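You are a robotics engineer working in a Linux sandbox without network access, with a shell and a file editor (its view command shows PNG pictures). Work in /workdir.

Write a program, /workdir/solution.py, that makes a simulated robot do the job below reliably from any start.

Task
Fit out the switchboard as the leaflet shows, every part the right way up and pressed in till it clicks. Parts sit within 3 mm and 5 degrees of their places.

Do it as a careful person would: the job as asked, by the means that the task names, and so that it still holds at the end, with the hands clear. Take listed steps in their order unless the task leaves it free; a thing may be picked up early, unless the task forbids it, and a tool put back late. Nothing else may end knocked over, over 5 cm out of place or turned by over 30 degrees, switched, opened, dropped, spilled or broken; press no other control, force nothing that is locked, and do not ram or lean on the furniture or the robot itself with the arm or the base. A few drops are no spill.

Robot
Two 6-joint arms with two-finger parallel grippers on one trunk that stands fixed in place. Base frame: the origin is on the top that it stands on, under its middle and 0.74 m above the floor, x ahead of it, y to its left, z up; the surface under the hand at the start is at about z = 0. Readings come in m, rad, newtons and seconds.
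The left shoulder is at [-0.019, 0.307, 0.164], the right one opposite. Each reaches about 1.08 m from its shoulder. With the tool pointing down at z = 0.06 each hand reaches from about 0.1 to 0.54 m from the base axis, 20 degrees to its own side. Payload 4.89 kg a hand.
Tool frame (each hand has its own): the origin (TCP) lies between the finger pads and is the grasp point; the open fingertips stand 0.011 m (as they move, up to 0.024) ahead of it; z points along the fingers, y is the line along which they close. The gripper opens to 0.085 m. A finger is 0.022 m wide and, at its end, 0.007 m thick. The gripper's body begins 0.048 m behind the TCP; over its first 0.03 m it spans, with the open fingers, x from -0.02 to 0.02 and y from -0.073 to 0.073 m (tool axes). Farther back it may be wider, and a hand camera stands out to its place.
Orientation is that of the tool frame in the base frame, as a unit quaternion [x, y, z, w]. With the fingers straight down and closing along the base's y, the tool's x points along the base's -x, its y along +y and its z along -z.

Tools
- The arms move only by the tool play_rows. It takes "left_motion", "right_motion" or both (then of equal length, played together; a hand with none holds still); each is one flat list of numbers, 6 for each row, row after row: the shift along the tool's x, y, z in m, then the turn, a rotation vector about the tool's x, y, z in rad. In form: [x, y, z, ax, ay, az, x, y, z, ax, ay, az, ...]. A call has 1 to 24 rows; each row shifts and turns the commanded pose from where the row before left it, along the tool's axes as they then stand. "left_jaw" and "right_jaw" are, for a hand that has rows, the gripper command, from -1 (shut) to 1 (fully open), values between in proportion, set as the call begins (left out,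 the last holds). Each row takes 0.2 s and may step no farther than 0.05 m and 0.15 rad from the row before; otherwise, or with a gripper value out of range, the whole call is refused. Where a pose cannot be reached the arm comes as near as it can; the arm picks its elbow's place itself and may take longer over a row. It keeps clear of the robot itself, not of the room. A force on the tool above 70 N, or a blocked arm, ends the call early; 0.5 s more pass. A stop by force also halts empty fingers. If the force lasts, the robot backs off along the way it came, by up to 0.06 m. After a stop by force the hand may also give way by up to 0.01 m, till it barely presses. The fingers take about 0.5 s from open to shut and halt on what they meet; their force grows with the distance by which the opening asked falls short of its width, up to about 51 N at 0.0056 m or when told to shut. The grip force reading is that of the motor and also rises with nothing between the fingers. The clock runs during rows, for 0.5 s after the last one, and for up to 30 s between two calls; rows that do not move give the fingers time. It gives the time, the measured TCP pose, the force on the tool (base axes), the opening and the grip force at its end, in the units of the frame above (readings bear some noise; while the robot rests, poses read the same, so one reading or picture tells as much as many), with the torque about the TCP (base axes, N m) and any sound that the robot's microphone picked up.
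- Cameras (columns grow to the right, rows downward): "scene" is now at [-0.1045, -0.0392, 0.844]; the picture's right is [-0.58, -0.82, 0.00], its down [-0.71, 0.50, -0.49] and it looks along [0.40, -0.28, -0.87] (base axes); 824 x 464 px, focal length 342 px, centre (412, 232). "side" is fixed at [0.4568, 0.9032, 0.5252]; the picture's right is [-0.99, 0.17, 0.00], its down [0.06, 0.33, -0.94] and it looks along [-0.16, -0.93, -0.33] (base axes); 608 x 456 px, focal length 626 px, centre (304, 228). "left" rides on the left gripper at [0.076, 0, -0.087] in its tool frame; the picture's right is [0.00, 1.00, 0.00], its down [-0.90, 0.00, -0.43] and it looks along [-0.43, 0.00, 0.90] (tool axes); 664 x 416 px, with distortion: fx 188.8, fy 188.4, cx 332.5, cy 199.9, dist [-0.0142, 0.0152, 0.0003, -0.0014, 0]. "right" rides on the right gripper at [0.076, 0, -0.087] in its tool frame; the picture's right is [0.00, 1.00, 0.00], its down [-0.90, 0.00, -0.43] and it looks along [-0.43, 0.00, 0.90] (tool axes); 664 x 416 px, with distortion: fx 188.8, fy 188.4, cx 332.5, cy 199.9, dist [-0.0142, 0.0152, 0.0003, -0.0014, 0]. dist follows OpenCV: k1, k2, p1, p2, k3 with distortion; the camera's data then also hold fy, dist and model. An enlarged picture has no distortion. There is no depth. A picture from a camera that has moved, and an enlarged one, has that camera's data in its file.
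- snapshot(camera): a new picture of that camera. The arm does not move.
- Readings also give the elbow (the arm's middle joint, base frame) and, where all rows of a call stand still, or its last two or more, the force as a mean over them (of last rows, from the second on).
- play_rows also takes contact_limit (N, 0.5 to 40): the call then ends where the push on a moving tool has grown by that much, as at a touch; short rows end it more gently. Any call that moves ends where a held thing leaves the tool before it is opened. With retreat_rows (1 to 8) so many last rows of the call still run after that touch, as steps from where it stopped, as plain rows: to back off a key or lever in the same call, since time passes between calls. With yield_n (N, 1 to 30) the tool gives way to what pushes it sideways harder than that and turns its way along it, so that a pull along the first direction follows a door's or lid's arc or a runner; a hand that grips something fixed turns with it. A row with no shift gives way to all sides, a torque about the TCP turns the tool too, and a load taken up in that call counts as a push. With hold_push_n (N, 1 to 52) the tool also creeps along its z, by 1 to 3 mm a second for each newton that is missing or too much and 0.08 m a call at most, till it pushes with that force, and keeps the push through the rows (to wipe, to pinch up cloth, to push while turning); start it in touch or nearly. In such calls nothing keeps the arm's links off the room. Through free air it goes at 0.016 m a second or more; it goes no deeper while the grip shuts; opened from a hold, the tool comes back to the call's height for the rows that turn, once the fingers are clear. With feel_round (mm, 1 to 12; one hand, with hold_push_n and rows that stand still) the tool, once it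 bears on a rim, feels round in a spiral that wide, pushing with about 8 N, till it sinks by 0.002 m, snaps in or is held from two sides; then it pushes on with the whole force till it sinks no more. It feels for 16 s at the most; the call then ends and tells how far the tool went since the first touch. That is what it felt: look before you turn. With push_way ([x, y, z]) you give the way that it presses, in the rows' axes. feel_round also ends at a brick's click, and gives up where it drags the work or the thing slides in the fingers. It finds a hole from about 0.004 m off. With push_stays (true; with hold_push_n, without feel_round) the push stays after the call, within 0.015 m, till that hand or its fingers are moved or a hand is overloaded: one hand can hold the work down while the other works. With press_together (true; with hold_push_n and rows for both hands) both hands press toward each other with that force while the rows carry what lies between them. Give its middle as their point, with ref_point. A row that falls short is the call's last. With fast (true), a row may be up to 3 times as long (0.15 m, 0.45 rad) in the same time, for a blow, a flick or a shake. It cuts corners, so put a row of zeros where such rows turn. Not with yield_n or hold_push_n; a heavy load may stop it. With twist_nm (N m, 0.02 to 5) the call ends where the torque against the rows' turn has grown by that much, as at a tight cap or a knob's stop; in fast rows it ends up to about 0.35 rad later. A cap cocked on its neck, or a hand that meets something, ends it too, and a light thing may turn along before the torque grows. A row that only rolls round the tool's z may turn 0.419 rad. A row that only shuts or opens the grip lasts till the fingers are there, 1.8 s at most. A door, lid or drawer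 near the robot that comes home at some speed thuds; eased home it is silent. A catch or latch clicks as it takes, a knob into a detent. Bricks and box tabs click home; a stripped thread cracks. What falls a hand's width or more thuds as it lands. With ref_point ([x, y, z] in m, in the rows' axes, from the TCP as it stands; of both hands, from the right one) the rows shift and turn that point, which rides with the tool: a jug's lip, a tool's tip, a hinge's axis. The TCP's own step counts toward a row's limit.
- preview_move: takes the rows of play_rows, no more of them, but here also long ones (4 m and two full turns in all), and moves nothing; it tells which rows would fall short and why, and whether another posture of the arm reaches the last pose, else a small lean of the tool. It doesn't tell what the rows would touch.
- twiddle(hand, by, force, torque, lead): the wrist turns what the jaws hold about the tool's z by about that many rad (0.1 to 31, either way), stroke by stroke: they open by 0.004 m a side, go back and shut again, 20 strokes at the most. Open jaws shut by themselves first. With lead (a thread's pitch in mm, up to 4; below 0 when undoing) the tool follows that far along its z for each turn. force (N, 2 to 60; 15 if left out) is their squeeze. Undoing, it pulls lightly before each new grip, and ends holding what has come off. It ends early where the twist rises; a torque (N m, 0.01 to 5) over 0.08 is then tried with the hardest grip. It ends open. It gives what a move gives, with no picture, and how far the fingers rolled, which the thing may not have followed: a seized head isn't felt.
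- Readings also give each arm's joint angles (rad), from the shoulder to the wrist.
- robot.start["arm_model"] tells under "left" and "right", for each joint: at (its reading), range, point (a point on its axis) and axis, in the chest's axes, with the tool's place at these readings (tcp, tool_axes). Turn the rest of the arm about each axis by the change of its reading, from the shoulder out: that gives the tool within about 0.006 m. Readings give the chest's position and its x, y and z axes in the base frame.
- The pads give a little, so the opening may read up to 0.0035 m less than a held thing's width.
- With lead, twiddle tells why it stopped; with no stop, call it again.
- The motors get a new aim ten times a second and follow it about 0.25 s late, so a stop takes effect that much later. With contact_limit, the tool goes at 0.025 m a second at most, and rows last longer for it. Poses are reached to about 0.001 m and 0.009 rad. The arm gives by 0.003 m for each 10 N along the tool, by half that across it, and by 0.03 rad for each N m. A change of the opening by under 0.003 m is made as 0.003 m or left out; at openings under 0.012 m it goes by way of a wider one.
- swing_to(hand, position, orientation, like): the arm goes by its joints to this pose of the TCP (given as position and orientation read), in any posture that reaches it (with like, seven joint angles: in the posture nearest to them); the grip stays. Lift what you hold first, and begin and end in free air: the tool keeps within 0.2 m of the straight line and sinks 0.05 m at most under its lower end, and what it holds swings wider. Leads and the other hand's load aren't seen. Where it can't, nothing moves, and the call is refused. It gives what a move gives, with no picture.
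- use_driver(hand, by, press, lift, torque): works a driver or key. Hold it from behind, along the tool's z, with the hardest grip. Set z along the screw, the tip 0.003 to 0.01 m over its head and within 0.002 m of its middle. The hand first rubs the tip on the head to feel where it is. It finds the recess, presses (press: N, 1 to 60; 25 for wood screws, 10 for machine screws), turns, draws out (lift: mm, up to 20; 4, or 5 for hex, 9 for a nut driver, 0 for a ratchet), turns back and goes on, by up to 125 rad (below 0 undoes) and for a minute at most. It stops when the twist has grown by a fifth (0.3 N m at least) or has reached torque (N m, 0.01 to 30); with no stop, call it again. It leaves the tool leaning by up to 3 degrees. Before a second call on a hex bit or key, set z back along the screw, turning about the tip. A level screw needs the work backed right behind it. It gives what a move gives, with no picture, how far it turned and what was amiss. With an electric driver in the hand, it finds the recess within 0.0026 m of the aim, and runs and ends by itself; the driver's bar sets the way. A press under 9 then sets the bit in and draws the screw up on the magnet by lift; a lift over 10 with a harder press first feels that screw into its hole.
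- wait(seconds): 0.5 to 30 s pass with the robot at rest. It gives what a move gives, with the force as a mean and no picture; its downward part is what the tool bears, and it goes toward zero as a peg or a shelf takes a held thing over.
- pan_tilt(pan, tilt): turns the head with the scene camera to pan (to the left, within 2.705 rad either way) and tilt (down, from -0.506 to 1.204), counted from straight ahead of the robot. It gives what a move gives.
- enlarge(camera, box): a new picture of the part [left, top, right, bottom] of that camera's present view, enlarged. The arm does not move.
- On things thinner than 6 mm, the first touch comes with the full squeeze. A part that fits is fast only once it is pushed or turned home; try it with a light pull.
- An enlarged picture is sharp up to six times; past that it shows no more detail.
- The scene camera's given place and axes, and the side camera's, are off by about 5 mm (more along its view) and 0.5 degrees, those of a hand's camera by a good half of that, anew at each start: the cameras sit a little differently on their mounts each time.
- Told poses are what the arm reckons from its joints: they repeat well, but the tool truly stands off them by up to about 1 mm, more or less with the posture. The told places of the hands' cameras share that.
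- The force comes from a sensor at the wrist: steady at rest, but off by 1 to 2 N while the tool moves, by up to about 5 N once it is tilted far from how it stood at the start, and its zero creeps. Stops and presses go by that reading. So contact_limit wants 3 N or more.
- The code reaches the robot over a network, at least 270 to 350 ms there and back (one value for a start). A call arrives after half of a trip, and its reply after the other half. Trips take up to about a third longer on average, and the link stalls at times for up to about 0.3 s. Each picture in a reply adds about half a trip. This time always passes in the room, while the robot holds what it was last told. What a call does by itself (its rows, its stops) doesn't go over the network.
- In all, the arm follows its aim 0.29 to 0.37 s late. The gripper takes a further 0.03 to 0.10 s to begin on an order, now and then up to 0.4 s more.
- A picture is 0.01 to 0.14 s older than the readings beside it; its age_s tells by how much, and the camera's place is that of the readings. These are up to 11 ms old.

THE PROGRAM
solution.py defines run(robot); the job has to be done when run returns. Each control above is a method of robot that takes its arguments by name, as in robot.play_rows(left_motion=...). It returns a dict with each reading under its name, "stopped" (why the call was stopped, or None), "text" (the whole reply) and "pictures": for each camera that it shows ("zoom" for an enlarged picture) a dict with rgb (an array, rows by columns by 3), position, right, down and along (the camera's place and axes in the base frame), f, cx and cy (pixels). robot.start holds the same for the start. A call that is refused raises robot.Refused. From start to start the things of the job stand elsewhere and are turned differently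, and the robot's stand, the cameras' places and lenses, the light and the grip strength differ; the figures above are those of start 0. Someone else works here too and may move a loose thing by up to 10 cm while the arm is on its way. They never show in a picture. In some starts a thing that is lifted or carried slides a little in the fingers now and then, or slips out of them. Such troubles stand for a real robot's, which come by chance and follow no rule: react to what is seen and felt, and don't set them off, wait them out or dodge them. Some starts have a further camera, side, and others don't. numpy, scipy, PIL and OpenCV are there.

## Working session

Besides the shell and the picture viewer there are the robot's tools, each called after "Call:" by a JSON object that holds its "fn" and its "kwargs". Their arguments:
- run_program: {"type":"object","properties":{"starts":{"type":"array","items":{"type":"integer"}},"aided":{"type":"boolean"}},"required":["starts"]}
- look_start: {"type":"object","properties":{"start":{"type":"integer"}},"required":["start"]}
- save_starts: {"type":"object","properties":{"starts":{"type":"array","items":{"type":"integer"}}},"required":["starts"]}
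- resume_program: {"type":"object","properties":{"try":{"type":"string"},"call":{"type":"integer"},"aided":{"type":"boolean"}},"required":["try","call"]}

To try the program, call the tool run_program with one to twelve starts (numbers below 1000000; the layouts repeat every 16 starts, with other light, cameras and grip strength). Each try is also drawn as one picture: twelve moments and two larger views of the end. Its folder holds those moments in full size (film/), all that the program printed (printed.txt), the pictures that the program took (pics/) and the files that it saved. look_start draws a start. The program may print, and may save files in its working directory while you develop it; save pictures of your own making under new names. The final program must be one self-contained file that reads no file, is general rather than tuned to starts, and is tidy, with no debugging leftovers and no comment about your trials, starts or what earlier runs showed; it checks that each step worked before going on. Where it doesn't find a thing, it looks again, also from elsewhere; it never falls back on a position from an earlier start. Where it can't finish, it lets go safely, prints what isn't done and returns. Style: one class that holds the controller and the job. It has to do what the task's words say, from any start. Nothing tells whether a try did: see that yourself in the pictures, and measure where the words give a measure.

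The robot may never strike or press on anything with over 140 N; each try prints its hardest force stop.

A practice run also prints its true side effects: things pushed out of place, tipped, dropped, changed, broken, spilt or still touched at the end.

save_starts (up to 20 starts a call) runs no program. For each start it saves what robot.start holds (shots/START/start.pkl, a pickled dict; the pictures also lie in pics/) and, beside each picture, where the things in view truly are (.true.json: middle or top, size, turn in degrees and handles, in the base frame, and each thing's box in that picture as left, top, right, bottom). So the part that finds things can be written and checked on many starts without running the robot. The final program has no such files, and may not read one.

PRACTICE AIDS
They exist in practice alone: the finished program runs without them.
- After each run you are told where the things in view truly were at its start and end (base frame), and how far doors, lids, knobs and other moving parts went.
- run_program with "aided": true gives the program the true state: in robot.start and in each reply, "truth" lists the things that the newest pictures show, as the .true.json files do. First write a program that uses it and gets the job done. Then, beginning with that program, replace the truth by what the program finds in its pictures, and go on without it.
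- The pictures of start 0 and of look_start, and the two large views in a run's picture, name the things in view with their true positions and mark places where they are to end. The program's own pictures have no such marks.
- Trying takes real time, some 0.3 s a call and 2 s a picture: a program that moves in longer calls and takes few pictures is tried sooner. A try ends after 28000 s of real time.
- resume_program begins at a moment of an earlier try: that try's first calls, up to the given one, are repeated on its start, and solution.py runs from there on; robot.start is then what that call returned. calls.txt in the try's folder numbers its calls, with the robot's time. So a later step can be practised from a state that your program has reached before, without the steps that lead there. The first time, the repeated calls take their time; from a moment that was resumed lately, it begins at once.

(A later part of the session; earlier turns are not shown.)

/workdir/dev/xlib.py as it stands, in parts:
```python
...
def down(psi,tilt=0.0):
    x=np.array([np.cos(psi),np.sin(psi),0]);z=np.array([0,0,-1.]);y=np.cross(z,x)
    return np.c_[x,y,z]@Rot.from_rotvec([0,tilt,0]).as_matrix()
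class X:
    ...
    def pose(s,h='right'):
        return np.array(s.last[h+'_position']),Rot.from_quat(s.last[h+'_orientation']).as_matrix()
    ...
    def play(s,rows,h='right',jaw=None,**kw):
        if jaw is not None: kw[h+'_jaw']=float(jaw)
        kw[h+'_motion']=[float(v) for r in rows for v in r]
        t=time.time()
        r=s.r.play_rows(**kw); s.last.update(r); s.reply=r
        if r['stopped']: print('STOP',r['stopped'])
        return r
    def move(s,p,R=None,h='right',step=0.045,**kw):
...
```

View /workdir/tmp/a.png

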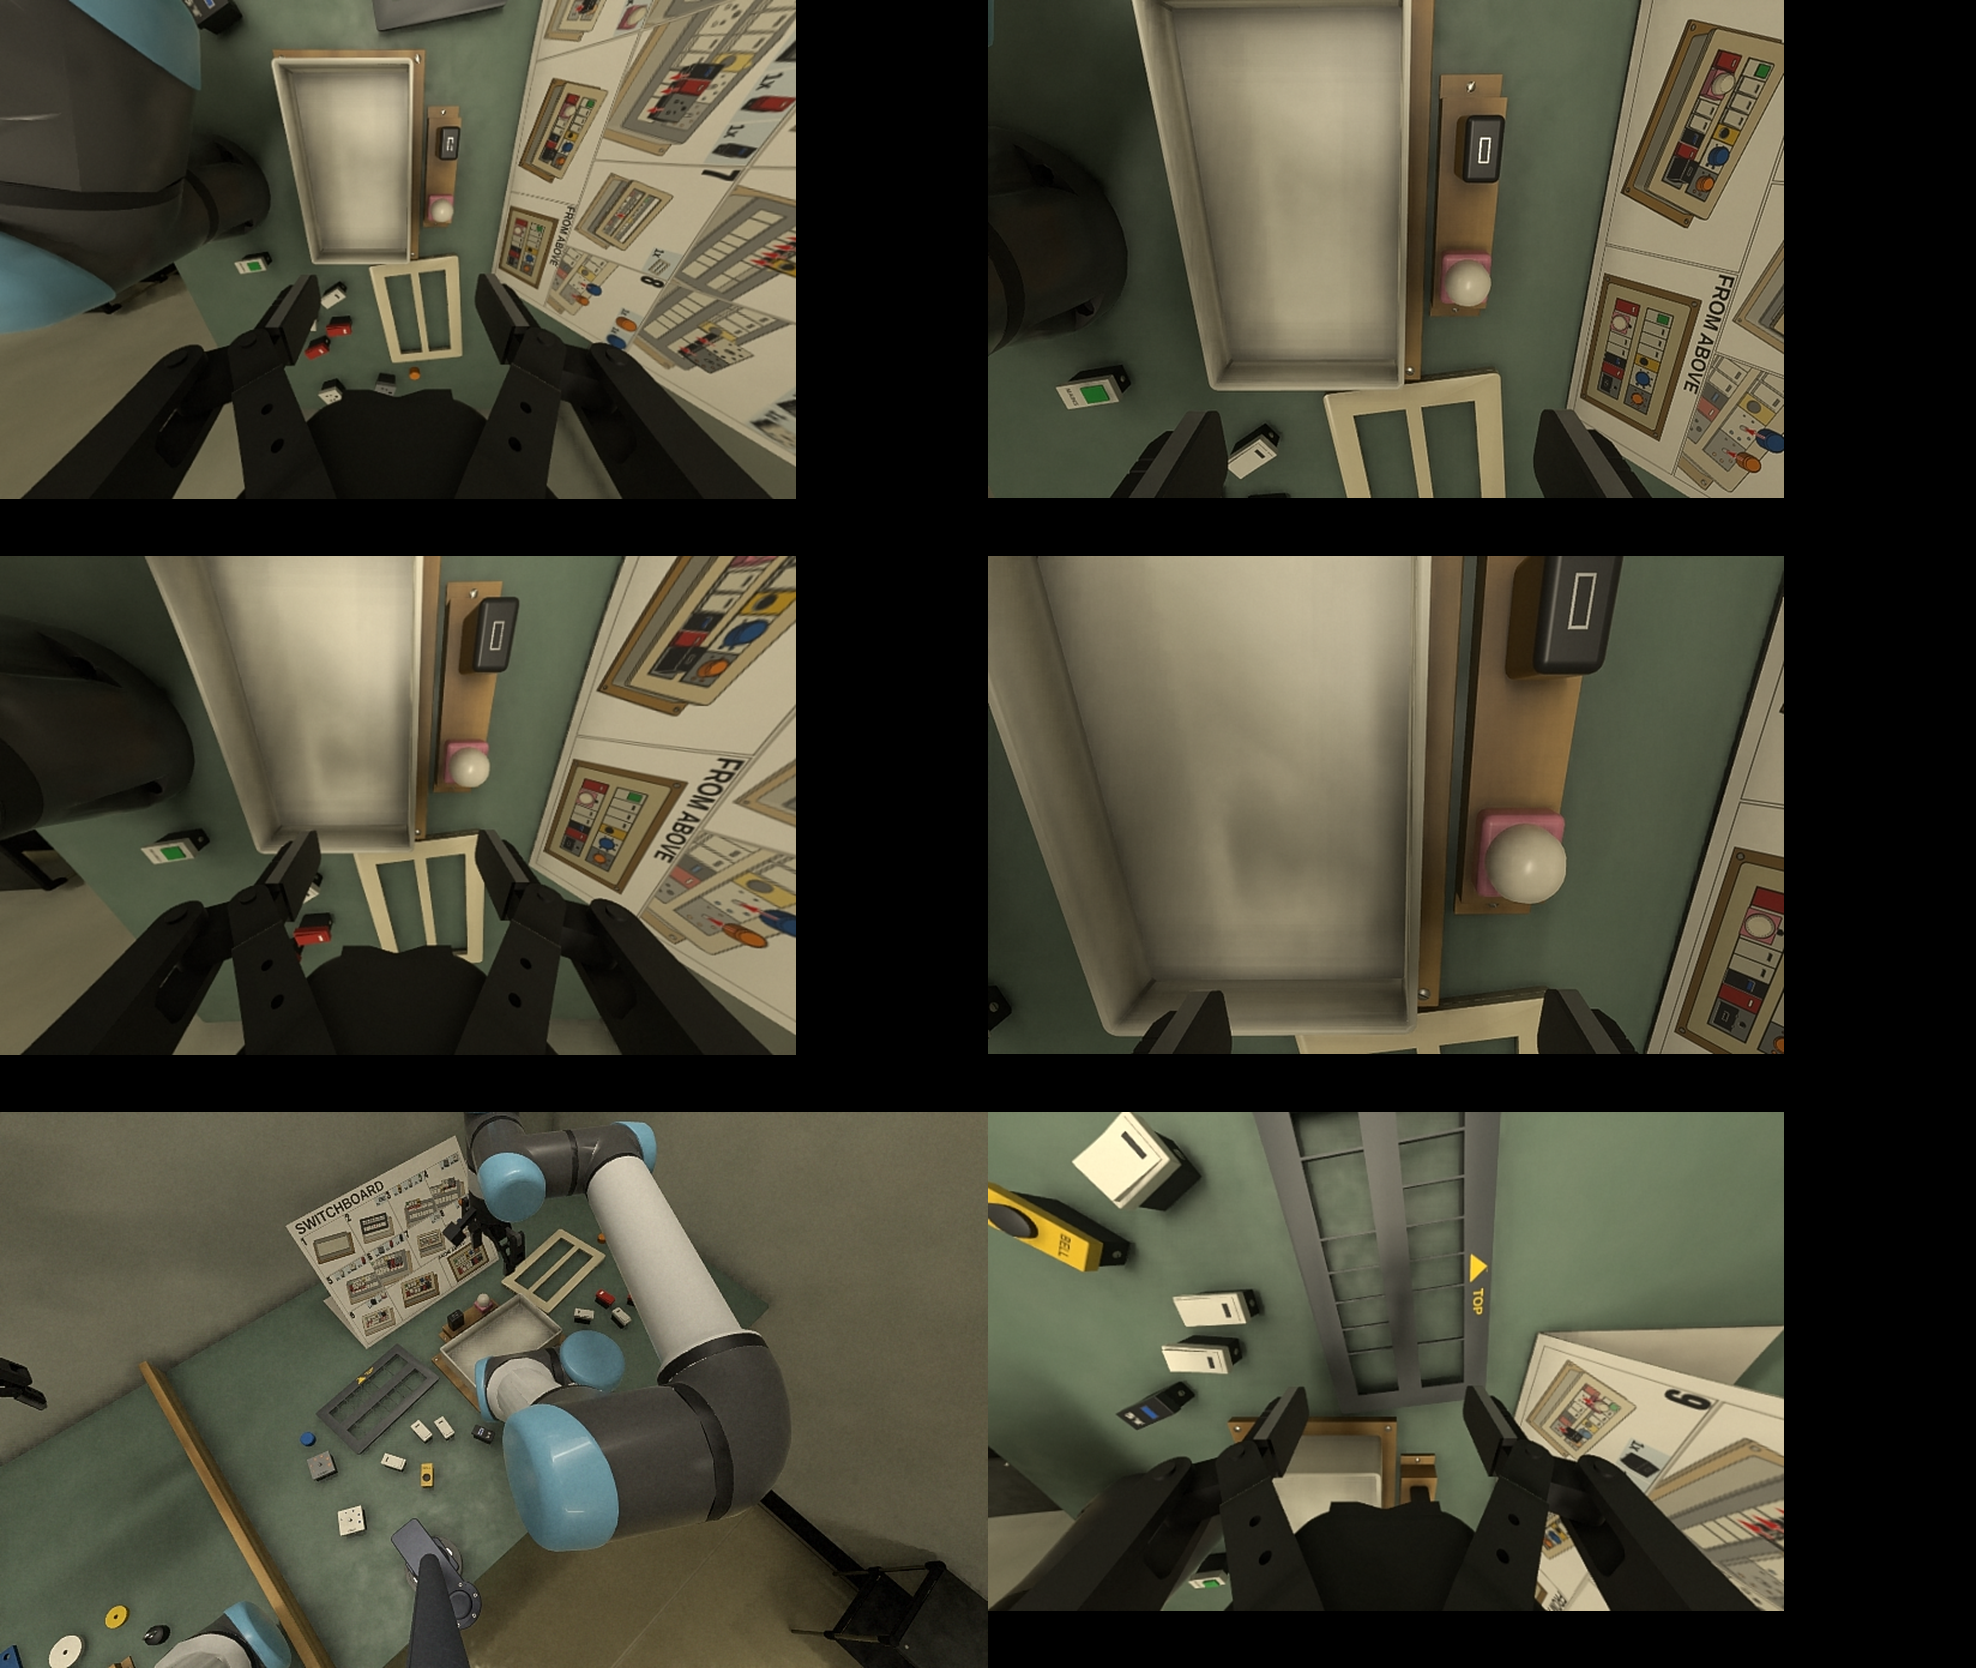

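View /workdir/tmp/b.png

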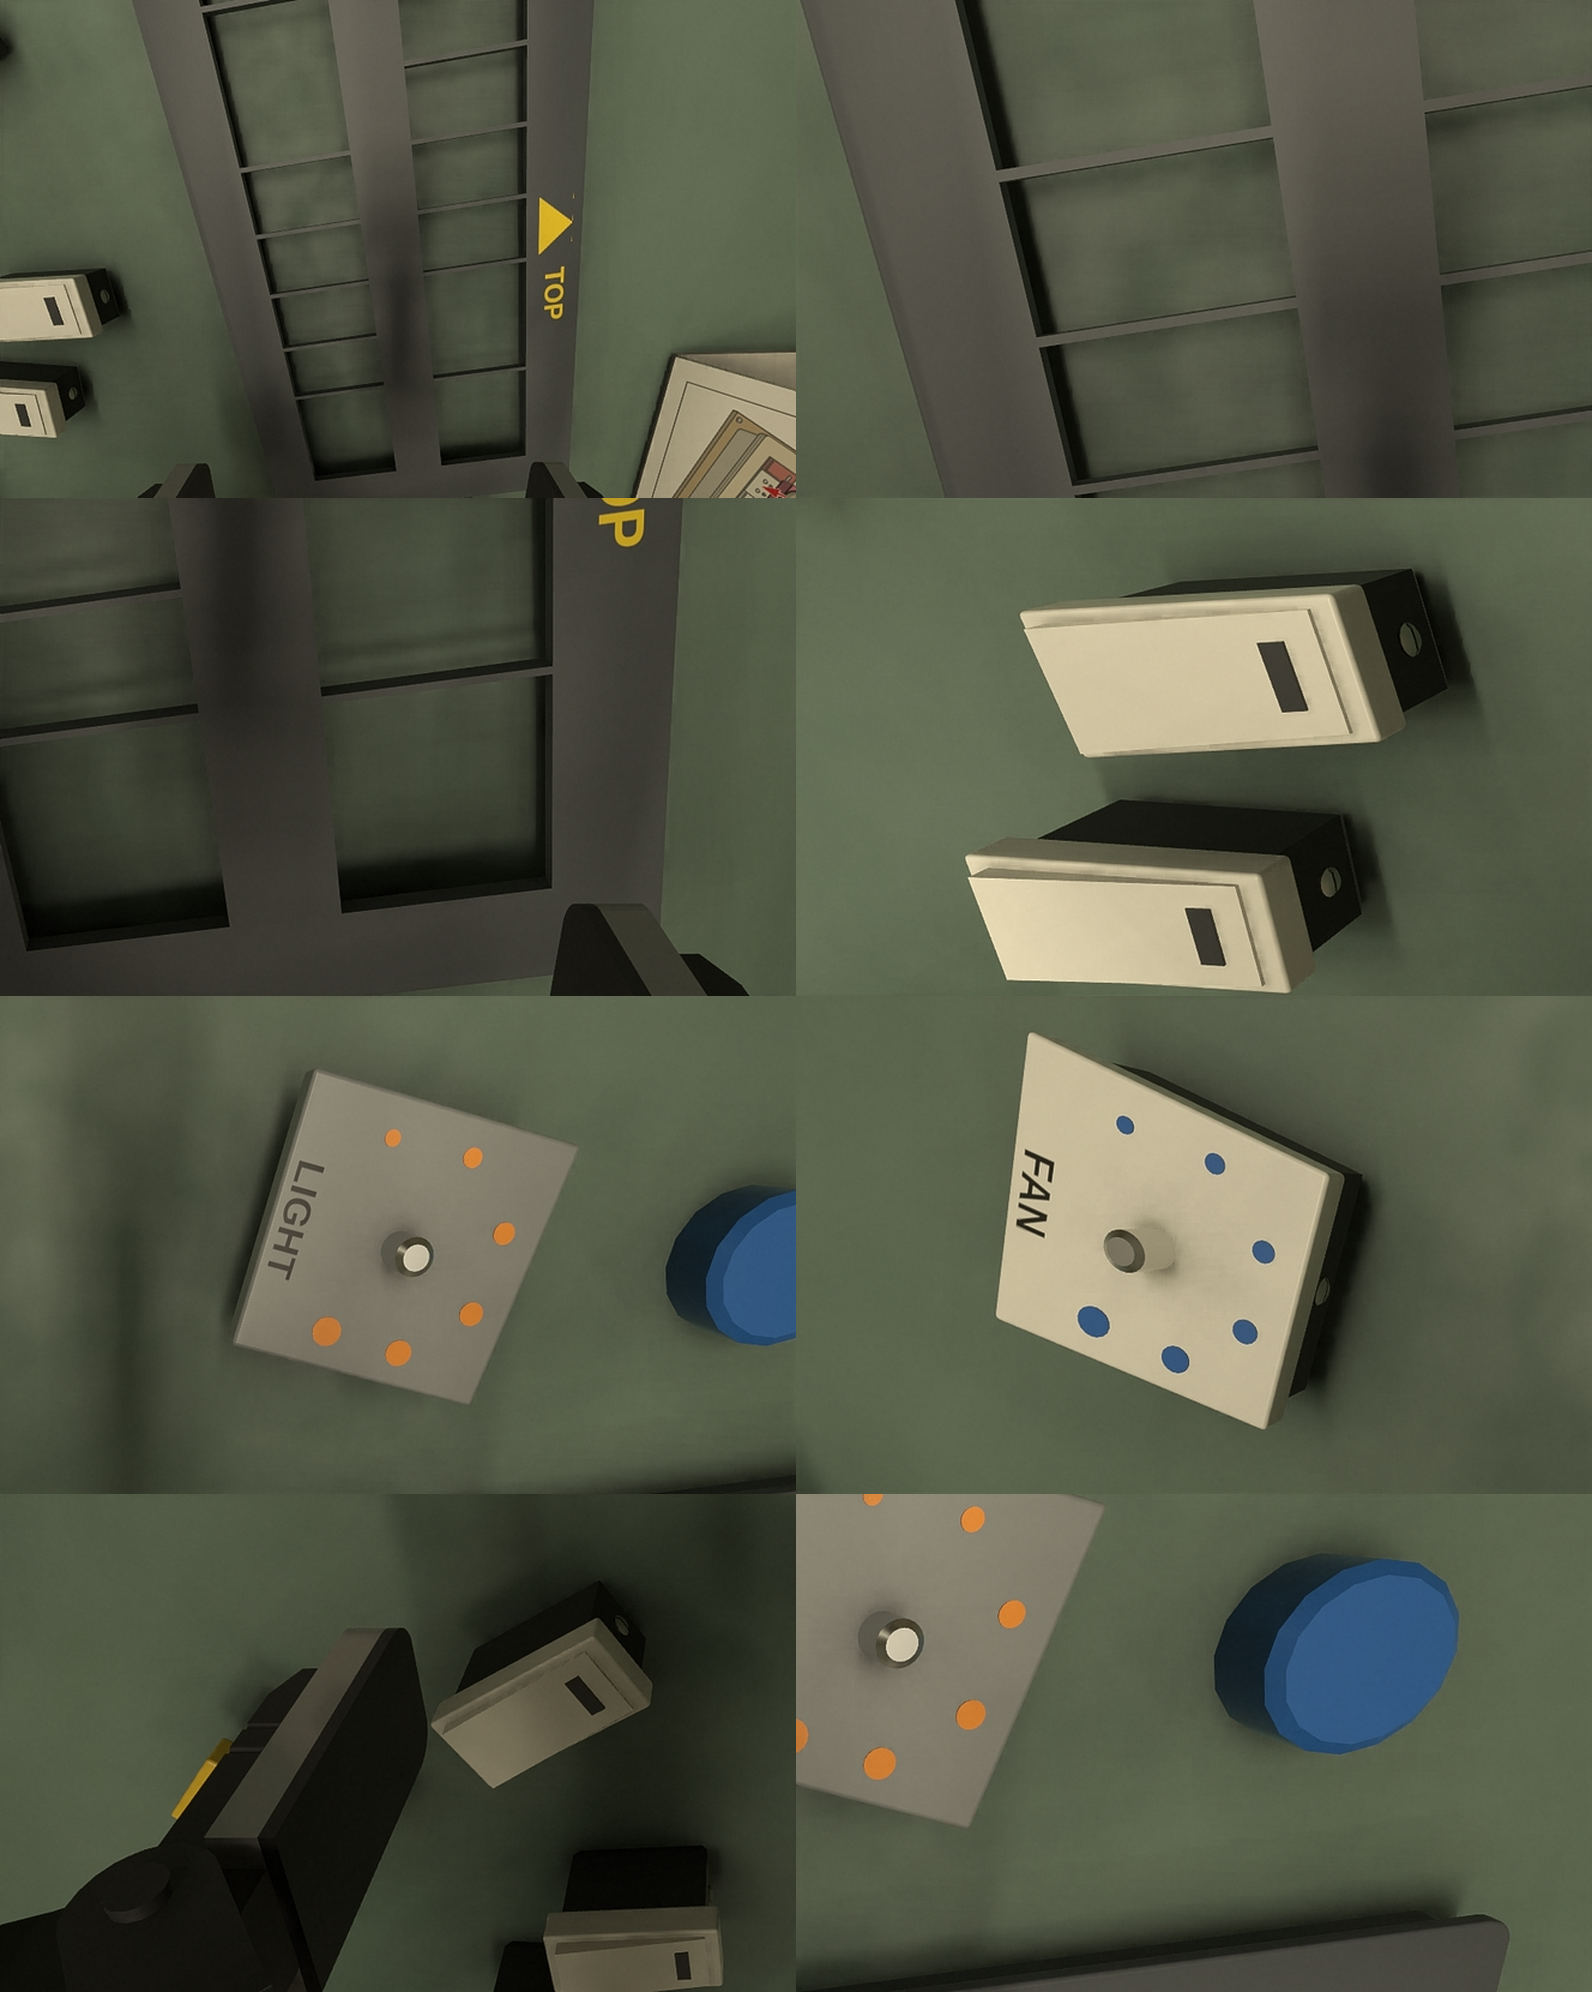

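```bash
cd /workdir
cat dev/xlib.py - > solution.py <<'E'
def run(robot):
    x=X(robot)
    x.move([0.45,0.3,0.35],h='left')
    x.move([0.33,-0.6,0.3],down(np.pi*0.75))
    # commanded-pose tracking
    def precise():
        p=robot.snapshot(camera='right')['pictures']['right']
        C=np.c_[p['right'],p['down'],p['along']]
        Ct=np.c_[[0,1,0],[-0.9026,0,-0.4305],[-0.4305,0,0.9026]]
        R=Rot.from_matrix(C@Ct.T).as_matrix()
        return np.array(x.last['right_position']),R,R.T@(p['position']-np.array(x.last['right_position']))
    pc,Rc,_=precise()
    def go(p,R,tag='',still=0,step=0.045):
        nonlocal pc,Rc
        p=np.array(p,float)
        x.play(x.rows(pc,Rc,p,R,step)+[[0]*6]*still);pc,Rc=p,R
        p1,R1,c=precise()
        print(tag,p,'err',(p1-p)*1000,np.degrees(Rot.from_matrix(R1@R.T).as_rotvec()),c,x.last['right_joint angles'],x.last['time'])
    R=down(np.pi/2)
    go([0.30,-0.42,0.15],R,'A')
    go([0.30,-0.42,0.15],R,'still',3)
    go([0.30,-0.42,0.15],R,'still',3)
    for k in range(1,5): go([0.30+0.0002*k,-0.42,0.15],R,'dx')
    for k in range(1,5): go([0.3008,-0.42+0.0002*k,0.15],R,'dy')
    for k in range(1,5): go([0.3008,-0.4192,0.15],down(np.pi/2+0.002*k),'dpsi')
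    for k in range(1,5): go([0.3008,-0.4192,0.15-0.005*k],down(np.pi/2+0.008),'dz')
    go([0.30,-0.2,0.2],R,'B')
    go([0.30,-0.42,0.15],R,'A')
    go([0.30,-0.6,0.15],R,'C')
    go([0.30,-0.42,0.15],R,'A',2)
    go([0.30,-0.42,0.25],R,'U',2)
    go([0.30,-0.42,0.15],R,'A',2,0.02)
    for psi in (1.0,2.0,3.0,4.0): go([0.30,-0.42,0.15],down(psi),'psi')
    print(x.reply['text'])
    x.move([0.33,-0.42,0.25],down(np.pi/2))
    p0,R0=x.pose()
    for P,side in (([0.089,-0.541,0.03],-1),([0.118,-0.525,0.03],-1),([0.143,-0.324,0.03],1),([0.12,-0.573,0.03],-1),([0.121,-0.626,0.03],-1),([0.138,-0.23,0.03],1)):
      for psi in (np.pi/2,1.5*np.pi):
        for tilt in (0,15,30,45):
            sg=-1 if np.sin(psi)*side>0 else 1
            Rg=down(psi,np.radians(tilt)*sg)
            assert tilt==0 or Rg[1,2]*side<0
            mid=np.array([0.25,-0.42+side*0.25,0.2])
            rows=x.rows(p0,R0,mid,down(np.pi*0.99 if psi>3 else psi),1,3)+x.rows(mid,down(np.pi*0.99 if psi>3 else psi),mid,Rg,1,3)+x.rows(mid,Rg,np.array(P)-Rg[:,2]*0.08,Rg,1)+x.rows(np.array(P)-Rg[:,2]*0.08,Rg,np.array(P),Rg,1)
            r=robot.preview_move(right_motion=[float(v) for r in rows for v in r])
            print(P,round(psi,1),tilt,r['text'][22:])
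E
```

```text
(no output)
```

Call:
{"fn": "run_program", "kwargs": {"starts": [2]}}

```text
start 2: the program ran to its end; ended at 89 s after 110 calls; force stops 0; side effects: none; picture: runs/004_start2/film.png
truly, at the start (base frame, m): grid frame middle [0.359, -0.117, 0.007], turned -82.0 degrees; pilot lamp module middle [0.089, -0.541, 0.016], turned -80.0 degrees; rocker switch module middle [0.2, -0.177, 0.017], turned -95.0 degrees; rocker switch module middle [0.15, -0.672, 0.017], turned -97.0 degrees; rocker switch module middle [0.225, -0.137, 0.017], turned -87.0 degrees; bell push module middle [0.142, -0.089, 0.017], turned -127.0 degrees; fan regulator module middle [0.165, 0.07, 0.02], turned -115.0 degrees; dimmer module middle [0.296, 0.058, 0.02], turned -104.0 degrees; power switch module middle [0.162, -0.745, 0.017], turned -63.0 degrees; socket module middle [0.172, -0.898, 0.015], turned -66.0 degrees; rocker switch module middle [0.212, -0.608, 0.017], turned -53.0 degrees; rocker switch module middle [0.208, -0.055, 0.017], turned -58.0 degrees; charging port module middle [0.137, -0.23, 0.015], turned -66.0 degrees; power switch module middle [0.214, -0.686, 0.017], turned -85.0 degrees; socket module middle [0.295, -0.876, 0.015], turned -105.0 degrees; cover plate middle [0.37, -0.667, 0.006], turned -82.0 degrees
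truly, at the end (base frame, m): grid frame middle [0.359, -0.117, 0.007], turned -82.0 degrees; pilot lamp module middle [0.089, -0.541, 0.016], turned -80.0 degrees; rocker switch module middle [0.2, -0.177, 0.017], turned -95.0 degrees; rocker switch module middle [0.15, -0.672, 0.017], turned -97.0 degrees; rocker switch module middle [0.225, -0.137, 0.017], turned -87.0 degrees; bell push module middle [0.142, -0.089, 0.017], turned -127.0 degrees; fan regulator module middle [0.165, 0.07, 0.02], turned -115.0 degrees; dimmer module middle [0.296, 0.058, 0.02], turned -104.0 degrees; power switch module middle [0.162, -0.745, 0.017], turned -63.0 degrees; socket module middle [0.172, -0.898, 0.015], turned -66.0 degrees; rocker switch module middle [0.212, -0.608, 0.017], turned -53.0 degrees; rocker switch module middle [0.208, -0.055, 0.017], turned -58.0 degrees; charging port module middle [0.137, -0.23, 0.015], turned -66.0 degrees; power switch module middle [0.214, -0.686, 0.017], turned -85.0 degrees; socket module middle [0.295, -0.876, 0.015], turned -105.0 degrees; cover plate middle [0.37, -0.667, 0.006], turned -82.0 degrees
12, -0.573, 0.03] 1.6 45 
[0.12, -0.573, 0.03] 4.7 0 short: row 3, 4 (row 3: joint 6 at its end (1 is at the shoulder); short by 0.128 m and 0.0 rad; no clear posture reaches the last pose from here; it does with the tool turned by [0.0, 0.262, 0.0] rad about the base axes)
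[0.12, -0.573, 0.03] 4.7 15 short: row 3, 4 (row 3: joint 6 at its end (1 is at the shoulder); short by 0.131 m and 0.0 rad; another posture of the arm reaches the last pose)
[0.12, -0.573, 0.03] 4.7 30 short: row 3, 4 (row 3: joint 6 at its end (1 is at the shoulder); short by 0.138 m and 0.0 rad; another posture of the arm reaches the last pose)
[0.12, -0.573, 0.03] 4.7 45 short: row 3, 4 (row 3: joint 6 at its end (1 is at the shoulder); short by 0.156 m and 0.017 rad; another posture of the arm reaches the last pose)
[0.121, -0.626, 0.03] 1.6 0 short: row 4 (row 4: the arm would meet the robot's body; short by 0.068 m and 0.0 rad; no clear posture reaches the last pose from here; it does with the tool turned by [0.192, 0.192, 0.0] rad about the base axes)
[0.121, -0.626, 0.03] 1.6 15 
[0.121, -0.626, 0.03] 1.6 30 
[0.121, -0.626, 0.03] 1.6 45 
[0.121, -0.626, 0.03] 4.7 0 short: row 3, 4 (row 3: joint 6 at its end (1 is at the shoulder); short by 0.114 m and 0.0 rad; another posture of the arm reaches the last pose)
[0.121, -0.626, 0.03] 4.7 15 short: row 3, 4 (row 3: joint 6 at its end (1 is at the shoulder); short by 0.12 m and 0.0 rad; another posture of the arm reaches the last pose)
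[0.121, -0.626, 0.03] 4.7 30 short: row 3, 4 (row 3: joint 6 at its end (1 is at the shoulder); short by 0.132 m and 0.0 rad; another posture of the arm reaches the last pose)
[0.121, -0.626, 0.03] 4.7 45 short: row 3, 4 (row 3: joint 6 at its end (1 is at the shoulder); short by 0.152 m and 0.017 rad; another posture of the arm reaches the last pose)
[0.138, -0.23, 0.03] 1.6 0 short: row 3, 4 (row 3: the arm would meet the robot's body; short by 0.005 m and 0.0 rad; no clear posture reaches the last pose from here; it does with the tool turned by [0.0, 0.262, 0.0] rad about the base axes)
[0.138, -0.23, 0.03] 1.6 15 
[0.138, -0.23, 0.03] 1.6 30 
[0.138, -0.23, 0.03] 1.6 45 
[0.138, -0.23, 0.03] 4.7 0 short: row 3, 4 (row 3: the arm would meet the robot's body; short by 0.005 m and 0.0 rad; no clear posture reaches the last pose from here; it does with the tool turned by [0.0, -0.262, 0.0] rad about the base axes)
[0.138, -0.23, 0.03] 4.7 15 
[0.138, -0.23, 0.03] 4.7 30 
[0.138, -0.23, 0.03] 4.7 45
```

```bash
cd /workdir; cat runs/004_start2/printed.txt | cut -c1-260
```

```text
move [0.45 0.3  0.35] err mm [-0.3 -0.1 -0.3] deg [-0.3438 -0.1146 -0.1146] q [-0.038, -0.255, 0.0, 1.784, 1.531, 1.566, -0.04] F [0.3, -0.4, -0.2] t 2.4
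move [ 0.33 -0.6   0.3 ] err mm [0.1 0.7 0.2] deg [-0.1935 -0.1678 -0.0282] q [-1.012, -0.485, 0.0, 2.051, 1.571, 1.571, -0.227] F [-0.1, 0.5, -0.1] t 4.9
A [ 0.3  -0.42  0.15] err [-0.8 -0.4  0. ] [0.1052 0.12   0.0391] [ 0.0757 -0.0003 -0.0876] [-0.592, -0.728, 0.0, 2.529, 1.798, 1.574, 0.979] 7.5
still [ 0.3  -0.42  0.15] err [-0.7 -0.8  0.3] [0.1128 0.1239 0.066 ] [ 0.0759 -0.0004 -0.0874] [-0.597, -0.728, 0.0, 2.527, 1.796, 1.571, 0.974] 9.8
still [ 0.3  -0.42  0.15] err [-0.7 -0.8  0.3] [0.1128 0.1239 0.066 ] [ 0.0759 -0.0004 -0.0874] [-0.597, -0.728, 0.0, 2.527, 1.796, 1.571, 0.974] 12.1
dx [ 0.3002 -0.42    0.15  ] err [-0.9 -0.8  0.3] [0.1128 0.1239 0.066 ] [ 0.0759 -0.0004 -0.0874] [-0.597, -0.728, 0.0, 2.527, 1.796, 1.571, 0.974] 13.8
dx [ 0.3004 -0.42    0.15  ] err [-0.5  0.3  0.1] [0.1256 0.125  0.0835] [ 0.0758 -0.0004 -0.0876] [-0.592, -0.726, 0.0, 2.527, 1.799, 1.571, 0.979] 15.4
dx [ 0.3006 -0.42    0.15  ] err [-0.7  0.3  0. ] [0.1256 0.1279 0.0835] [ 0.0758 -0.0004 -0.0877] [-0.592, -0.726, 0.0, 2.527, 1.798, 1.571, 0.979] 17.0
dx [ 0.3008 -0.42    0.15  ] err [-0.4 -0.5  0.1] [0.1205 0.1289 0.0756] [ 0.0759 -0.0001 -0.0873] [-0.592, -0.721, 0.0, 2.525, 1.801, 1.571, 0.977] 18.6
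dy [ 0.3008 -0.4198  0.15  ] err [-0.4 -0.7  0.1] [0.1205 0.1277 0.073 ] [ 0.0759 -0.0001 -0.0873] [-0.592, -0.723, 0.0, 2.525, 1.801, 1.571, 0.977] 20.3
dy [ 0.3008 -0.4196  0.15  ] err [-1.1 -0.1  0.1] [0.1128 0.1156 0.0729] [ 0.0755 -0.0003 -0.0876] [-0.592, -0.726, 0.0, 2.527, 1.799, 1.571, 0.979] 22.1
dy [ 0.3008 -0.4194  0.15  ] err [-1.  -0.4  0.2] [0.1128 0.1156 0.0729] [ 0.0756 -0.0003 -0.0875] [-0.592, -0.726, 0.0, 2.527, 1.799, 1.571, 0.979] 23.8
dy [ 0.3008 -0.4192  0.15  ] err [-1.  -0.6  0.2] [0.1128 0.1156 0.0701] [ 0.0756 -0.0004 -0.0875] [-0.592, -0.726, 0.0, 2.527, 1.799, 1.571, 0.979] 25.4
dpsi [ 0.3008 -0.4192  0.15  ] err [-1.  -0.6  0.2] [ 0.1179  0.1157 -0.0445] [ 0.0756 -0.0004 -0.0874] [-0.592, -0.726, 0.0, 2.527, 1.799, 1.571, 0.979] 27.0
dpsi [ 0.3008 -0.4192  0.15  ] err [-1.  -0.6  0.2] [ 0.1126  0.1158 -0.1563] [ 0.0756 -0.0003 -0.0875] [-0.592, -0.726, 0.0, 2.527, 1.799, 1.571, 0.979] 28.6
dpsi [ 0.3008 -0.4192  0.15  ] err [-1.  -0.6  0.2] [ 0.1176  0.1214 -0.2749] [ 0.0756 -0.0004 -0.0874] [-0.592, -0.726, 0.0, 2.527, 1.799, 1.571, 0.979] 30.3
dpsi [ 0.3008 -0.4192  0.15  ] err [-1.  -0.6  0.2] [ 0.1175  0.1161 -0.3883] [ 0.0756 -0.0004 -0.0874] [-0.592, -0.726, 0.0, 2.527, 1.799, 1.571, 0.979] 32.0
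dz [ 0.3008 -0.4192  0.145 ] err [-0.5 -0.1  0.6] [0.1377 0.1828 0.136 ] [ 0.0758 -0.0006 -0.0877] [-0.588, -0.717, 0.0, 2.536, 1.815, 1.571, 0.974] 33.7
dz [ 0.3008 -0.4192  0.14  ] err [-0.4 -0.1  0.4] [0.148  0.1625 0.1249] [ 0.0759 -0.0005 -0.0874] [-0.588, -0.712, 0.0, 2.548, 1.834, 1.571, 0.974] 35.3
dz [ 0.3008 -0.4192  0.135 ] err [-0.2  0.1  0.7] [0.1441 0.1787 0.1305] [ 0.0759 -0.0006 -0.0872] [-0.588, -0.707, 0.0, 2.56, 1.848, 1.571, 0.974] 37.0
dz [ 0.3008 -0.4192  0.13  ] err [-0.2 -0.1  0.7] [0.143  0.1505 0.1127] [ 0.0759 -0.0007 -0.0873] [-0.588, -0.7, 0.0, 2.573, 1.868, 1.571, 0.974] 38.8
B [ 0.3 -0.2  0.2] err [ 0.  -0.2  1. ] [-0.0512  0.2349  0.0523] [ 0.0756 -0.0002 -0.0875] [0.321, -0.435, 0.0, 2.279, 1.84, 1.574, 1.892] 41.5
A [ 0.3  -0.42  0.15] err [-0.8 -0.4  0.2] [0.0116 0.1742 0.0517] [ 0.0757 -0.0002 -0.0876] [-0.599, -0.728, 0.0, 2.527, 1.794, 1.569, 0.972] 44.1
C [ 0.3  -0.6   0.15] err [-1.3 -0.9  0.6] [0.0052 0.1173 0.0525] [ 0.076  -0.     -0.0874] [-1.112, -0.473, 0.0, 2.435, 1.958, 1.571, 0.459] 46.4
A [ 0.3  -0.42  0.15] err [-0.8 -0.4  0.8] [0.0308 0.1579 0.0461] [ 0.0757 -0.0005 -0.0875] [-0.593, -0.73, 0.0, 2.525, 1.794, 1.573, 0.977] 49.0
U [ 0.3  -0.42  0.25] err [-0.2 -0.7  0.6] [0.0128 0.1592 0.0516] [ 0.0754 -0.0004 -0.0876] [-0.595, -0.757, 0.0, 2.278, 1.518, 1.573, 0.976] 51.5
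A [ 0.3  -0.42  0.15] err [-0.7 -0.3  0.4] [0.0102 0.1468 0.0502] [ 0.0758 -0.0005 -0.0873] [-0.593, -0.728, 0.0, 2.527, 1.796, 1.573, 0.976] 54.4
psi [ 0.3  -0.42  0.15] err [-0.8 -0.4  0.3] [ 0.1333  0.2215 -0.3019] [ 0.0757 -0.0001 -0.0875] [-0.595, -0.726, 0.0, 2.525, 1.794, 1.573, 1.553] 56.9
psi [ 0.3  -0.42  0.15] err [-0.8 -0.2  0.1] [-0.0853  0.0684 -0.0575] [ 0.0759 -0.0007 -0.0875] [-0.593, -0.73, 0.0, 2.529, 1.799, 1.573, 0.548] 59.9
psi [ 0.3  -0.42  0.15] err [-0.7 -0.2  0.7] [-0.084   0.2404 -0.0233] [ 0.0768 -0.0006 -0.0874] [-0.59, -0.726, 0.0, 2.525, 1.798, 1.574, -0.449] 63.0
psi [ 0.3  -0.42  0.15] err [-0.7 -0.1  0.4] [0.2893 0.0166 0.1078] [ 0.0772 -0.0003 -0.0877] [-0.6, -0.731, 0.0, 2.527, 1.794, 1.567, -1.461] 66.1
time: 66.1
left_position: [0.4499, 0.2996, 0.3498]
left_orientation: [0.0, 1.0, 0.0, 0.0]
left_ft_force: [0.2, -0.2, -0.1]
left_torque: [0.04, 0.01, 0.0]
left_opening: 0.0851
left_grasp_force: 0.1
left_joint angles: [-0.035, -0.253, 0.0, 1.782, 1.529, 1.571, -0.037]
left_elbow: [-0.046, 0.4089, 0.5759]
right_position: [0.2993, -0.4201, 0.1504]
right_orientation: [-0.417, 0.909, 0.002, 0.001]
right_ft_force: [0.1, 0.5, 0.5]
right_torque: [-0.08, 0.03, -0.01]
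right_opening: 0.0851
right_grasp_force: 0.0
right_joint angles: [-0.6, -0.731, 0.0, 2.527, 1.794, 1.567, -1.461]
right_elbow: [-0.1699, -0.2541, 0.481]
right joints allow a turn about the tool's z of: [4.363, -1.571]
chest position: [-0.0001, 0.0001, 0.1638]
chest axes: [[1.0, 0.0, 0.0], [0.0, 1.0, 0.0], [0.0, 0.0, 1.0]]
head pan, tilt: [-0.712, 1.101]
move [ 0.33 -0.42  0.25] err mm [ 0.2 -0.4 -0.7] deg [-0.3239  0.162  -0.4049] q [-0.515, -0.648, 0.0, 2.248, 1.6, 1.578, 1.065] F [-0.5, -0.2, -1.0] t 71.1
[0.089, -0.541, 0.03] 1.6 0 short: row 3, 4 (row 3: the arm would meet the robot's body; short by 0.087 m and 0.0 rad; no clear posture reaches the last pose from here)
[0.089, -0.541, 0.03] 1.6 15 short: row 3, 4 (row 3: the arm would meet the robot's body; short by 0.02 m and 0.0 rad; no clear posture reaches the last pose from here; it does with the tool turned by [0.367, 0.367, 0.105] rad about the base axes)
[0.089, -0.541, 0.03] 1.6 30 
[0.089, -0.541, 0.03] 1.6 45 
[0.089, -0.541, 0.03] 4.7 0 short: row 3, 4 (row 3: joint 6 at its end (1 is at the shoulder); short by 0.168 m and 0.0 rad; no clear posture reaches the last pose from here; it does with the tool turned by [0.0, 0.524, 0.0] rad about the base axes)
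[0.089, -0.541, 0.03] 4.7 15 short: row 3, 4 (row 3: joint 6 at its end (1 is at the shoulder); short by 0.169 m and 0.0 rad; no clear posture reaches the last pose from here; it does with the tool turned by [0.0, 0.244, 0.07] rad about the base axes)
[0.089, -0.541, 0.03] 4.7 30 short: row 3, 4 (row 3: joint 6 at its end (1 is at the shoulder); short by 0.175 m and 0.0 rad; another posture of the arm reaches the last pose)
[0.089, -0.541, 0.03] 4.7 45 short: row 3, 4 (row 3: joint 6 at its end (1 is at the shoulder); short by 0.19 m and 0.017 rad; another posture of the arm reaches the last pose)
[0.118, -0.525, 0.03] 1.6 0 short: row 3, 4 (row 3: the arm would meet the robot's body; short by 0.085 m and 0.0 rad; no clear posture reaches the last pose from here)
[0.118, -0.525, 0.03] 1.6 15 short: row 3, 4 (row 3: the arm would meet the robot's body; short by 0.029 m and 0.0 rad; no clear posture reaches the last pose from here)
[0.118, -0.525, 0.03] 1.6 30 short: row 4 (row 4: the arm would meet the robot's body; short by 0.051 m and 0.0 rad; no clear posture reaches the last pose from here; it does with the tool turned by [0.0, 0.454, 0.262] rad about the base axes)
[0.118, -0.525, 0.03] 1.6 45 short: row 4 (row 4: the arm would meet the robot's body; short by 0.014 m and 0.0 rad; no clear posture reaches the last pose from here; it does with the tool turned by [0.0, 0.367, 0.367] rad about the base axes)
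[0.118, -0.525, 0.03] 4.7 0 short: row 3, 4 (row 3: joint 6 at its end (1 is at the shoulder); short by 0.148 m and 0.0 rad; no clear posture reaches the last pose from here)
[0.118, -0.525, 0.03] 4.7 15 short: row 3, 4 (row 3: joint 6 at its end (1 is at the shoulder); short by 0.15 m and 0.0 rad; no clear posture reaches the last pose from here)
[0.118, -0.525, 0.03] 4.7 30 short: row 3, 4 (row 3: joint 6 at its end (1 is at the shoulder); short by 0.156 m and 0.0 rad; no clear posture reaches the last pose from here; it does with the tool turned by [0.0, 0.454, 0.262] rad about the base axes)
[0.118, -0.525, 0.03] 4.7 45 short: row 3, 4 (row 3: joint 6 at its end (1 is at the shoulder); short by 0.172 m and 0.017 rad; no clear posture reaches the last pose from here; it does with the tool turned by [-0.367, 0.262, 0.262] rad about the base axes)
[0.143, -0.324, 0.03] 1.6 0 short: row 3, 4 (row 3: the arm would meet the robot's body; short by 0.092 m and 0.0 rad; no clear posture reaches the last pose from here)
[0.143, -0.324, 0.03] 1.6 15 short: row 3, 4 (row 3: the arm would meet the robot's body; short by 0.032 m and 0.0 rad; no clear posture reaches the last pose from here)
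[0.143, -0.324, 0.03] 1.6 30 short: row 4 (row 4: the arm would meet the robot's body; short by 0.025 m and 0.0 rad; no clear posture reaches the last pose from here)
[0.143, -0.324, 0.03] 1.6 45 short: row 4 (row 4: the arm would meet the robot's body; short by 0.019 m and 0.0 rad; no clear posture reaches the last pose from here; it does with the tool turned by [0.0, 0.367, -0.367] rad about the base axes)
[0.143, -0.324, 0.03] 4.7 0 short: row 3, 4 (row 3: the arm would meet the robot's body; short by 0.092 m and 0.0 rad; no clear posture reaches the last pose from here)
[0.143, -0.324, 0.03] 4.7 15 short: row 3, 4 (row 3: the arm would meet the robot's body; short by 0.032 m and 0.0 rad; no clear posture reaches the last pose from here)
[0.143, -0.324, 0.03] 4.7 30 short: row 4 (row 4: the arm would meet the robot's body; short by 0.025 m and 0.0 rad; no clear posture reaches the last pose from here)
[0.143, -0.324, 0.03] 4.7 45 short: row 4 (row 4: the arm would meet the robot's body; short by 0.019 m and 0.0 rad; no clear posture reaches the last pose from here; it does with the tool turned by [-0.367, 0.262, -0.262] rad about the base axes)
[0.12, -0.573, 0.03] 1.6 0 short: row 3, 4 (row 3: the arm would meet the robot's body; short by 0.051 m and 0.0 rad; no clear posture reaches the last pose from here; it does with the tool turned by [0.367, 0.367, 0.0] rad about the base axes)
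[0.12, -0.573, 0.03] 1.6 15 short: row 4 (row 4: the arm would meet the robot's body; short by 0.058 m and 0.0 rad; no clear posture reaches the last pose from here; it does with the tool turned by [0.192, 0.175, 0.052] rad about the base axes)
[0.12, -0.573, 0.03] 1.6 30 
[0.12, -0.573, 0.03] 1.6 45 
[0.12, -0.573, 0.03] 4.7 0 short: row 3, 4 (row 3: joint 6 at its end (1 is at the shoulder); short by 0.128 m and 0.0 rad; no clear posture reaches the last pose from here; it does with the tool turned by [0.0, 0.262, 0.0] rad about the base axes)
[0.12, -0.573, 0.03] 4.7 15 short: row 3, 4 (row 3: joint 6 at its end (1 is at the shoulder); short by 0.131 m and 0.0 rad; another posture of the arm reaches the last pose)
[0.12, -0.573, 0.03] 4.7 30 short: row 3, 4 (row 3: joint 6 at its end (1 is at the shoulder); short by 0.138 m and 0.0 rad; another posture of the arm reaches the last pose)
[0.12, -0.573, 0.03] 4.7 45 short: row 3, 4 (row 3: joint 6 at its end (1 is at the shoulder); short by 0.156 m and 0.017 rad; another posture of the arm reaches the last pose)
[0.121, -0.626, 0.03] 1.6 0 short: row 4 (row 4: the arm would meet the robot's body; short by 0.068 m and 0.0 rad; no clear posture reaches the last pose from here; it does with the tool turned by [0.192, 0.192, 0.0] rad about the base axes)
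[0.121, -0.626, 0.03] 1.6 15 
[0.121, -0.626, 0.03] 1.6 30 
[0.121, -0.626, 0.03] 1.6 45 
[0.121, -0.626, 0.03] 4.7 0 short: row 3, 4 (row 3: joint 6 at its end (1 is at the shoulder); short by 0.114 m and 0.0 rad; another posture of the arm reaches the last pose)
[0.121, -0.626, 0.03] 4.7 15 short: row 3, 4 (row 3: joint 6 at its end (1 is at the shoulder); short by 0.12 m and 0.0 rad; another posture of the arm reaches the last pose)
[0.121, -0.626, 0.03] 4.7 30 short: row 3, 4 (row 3: joint 6 at its end (1 is at the shoulder); short by 0.132 m and 0.0 rad; another posture of the arm reaches the last pose)
[0.121, -0.626, 0.03] 4.7 45 short: row 3, 4 (row 3: joint 6 at its end (1 is at the shoulder); short by 0.152 m and 0.017 rad; another posture of the arm reaches the last pose)
[0.138, -0.23, 0.03] 1.6 0 short: row 3, 4 (row 3: the arm would meet the robot's body; short by 0.005 m and 0.0 rad; no clear posture reaches the last pose from here; it does with the tool turned by [0.0, 0.262, 0.0] rad about the base axes)
[0.138, -0.23, 0.03] 1.6 15 
[0.138, -0.23, 0.03] 1.6 30 
[0.138, -0.23, 0.03] 1.6 45 
[0.138, -0.23, 0.03] 4.7 0 short: row 3, 4 (row 3: the arm would meet the robot's body; short by 0.005 m and 0.0 rad; no clear posture reaches the last pose from here; it does with the tool turned by [0.0, -0.262, 0.0] rad about the base axes)
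[0.138, -0.23, 0.03] 4.7 15 
[0.138, -0.23, 0.03] 4.7 30 
[0.138, -0.23, 0.03] 4.7 45 
```

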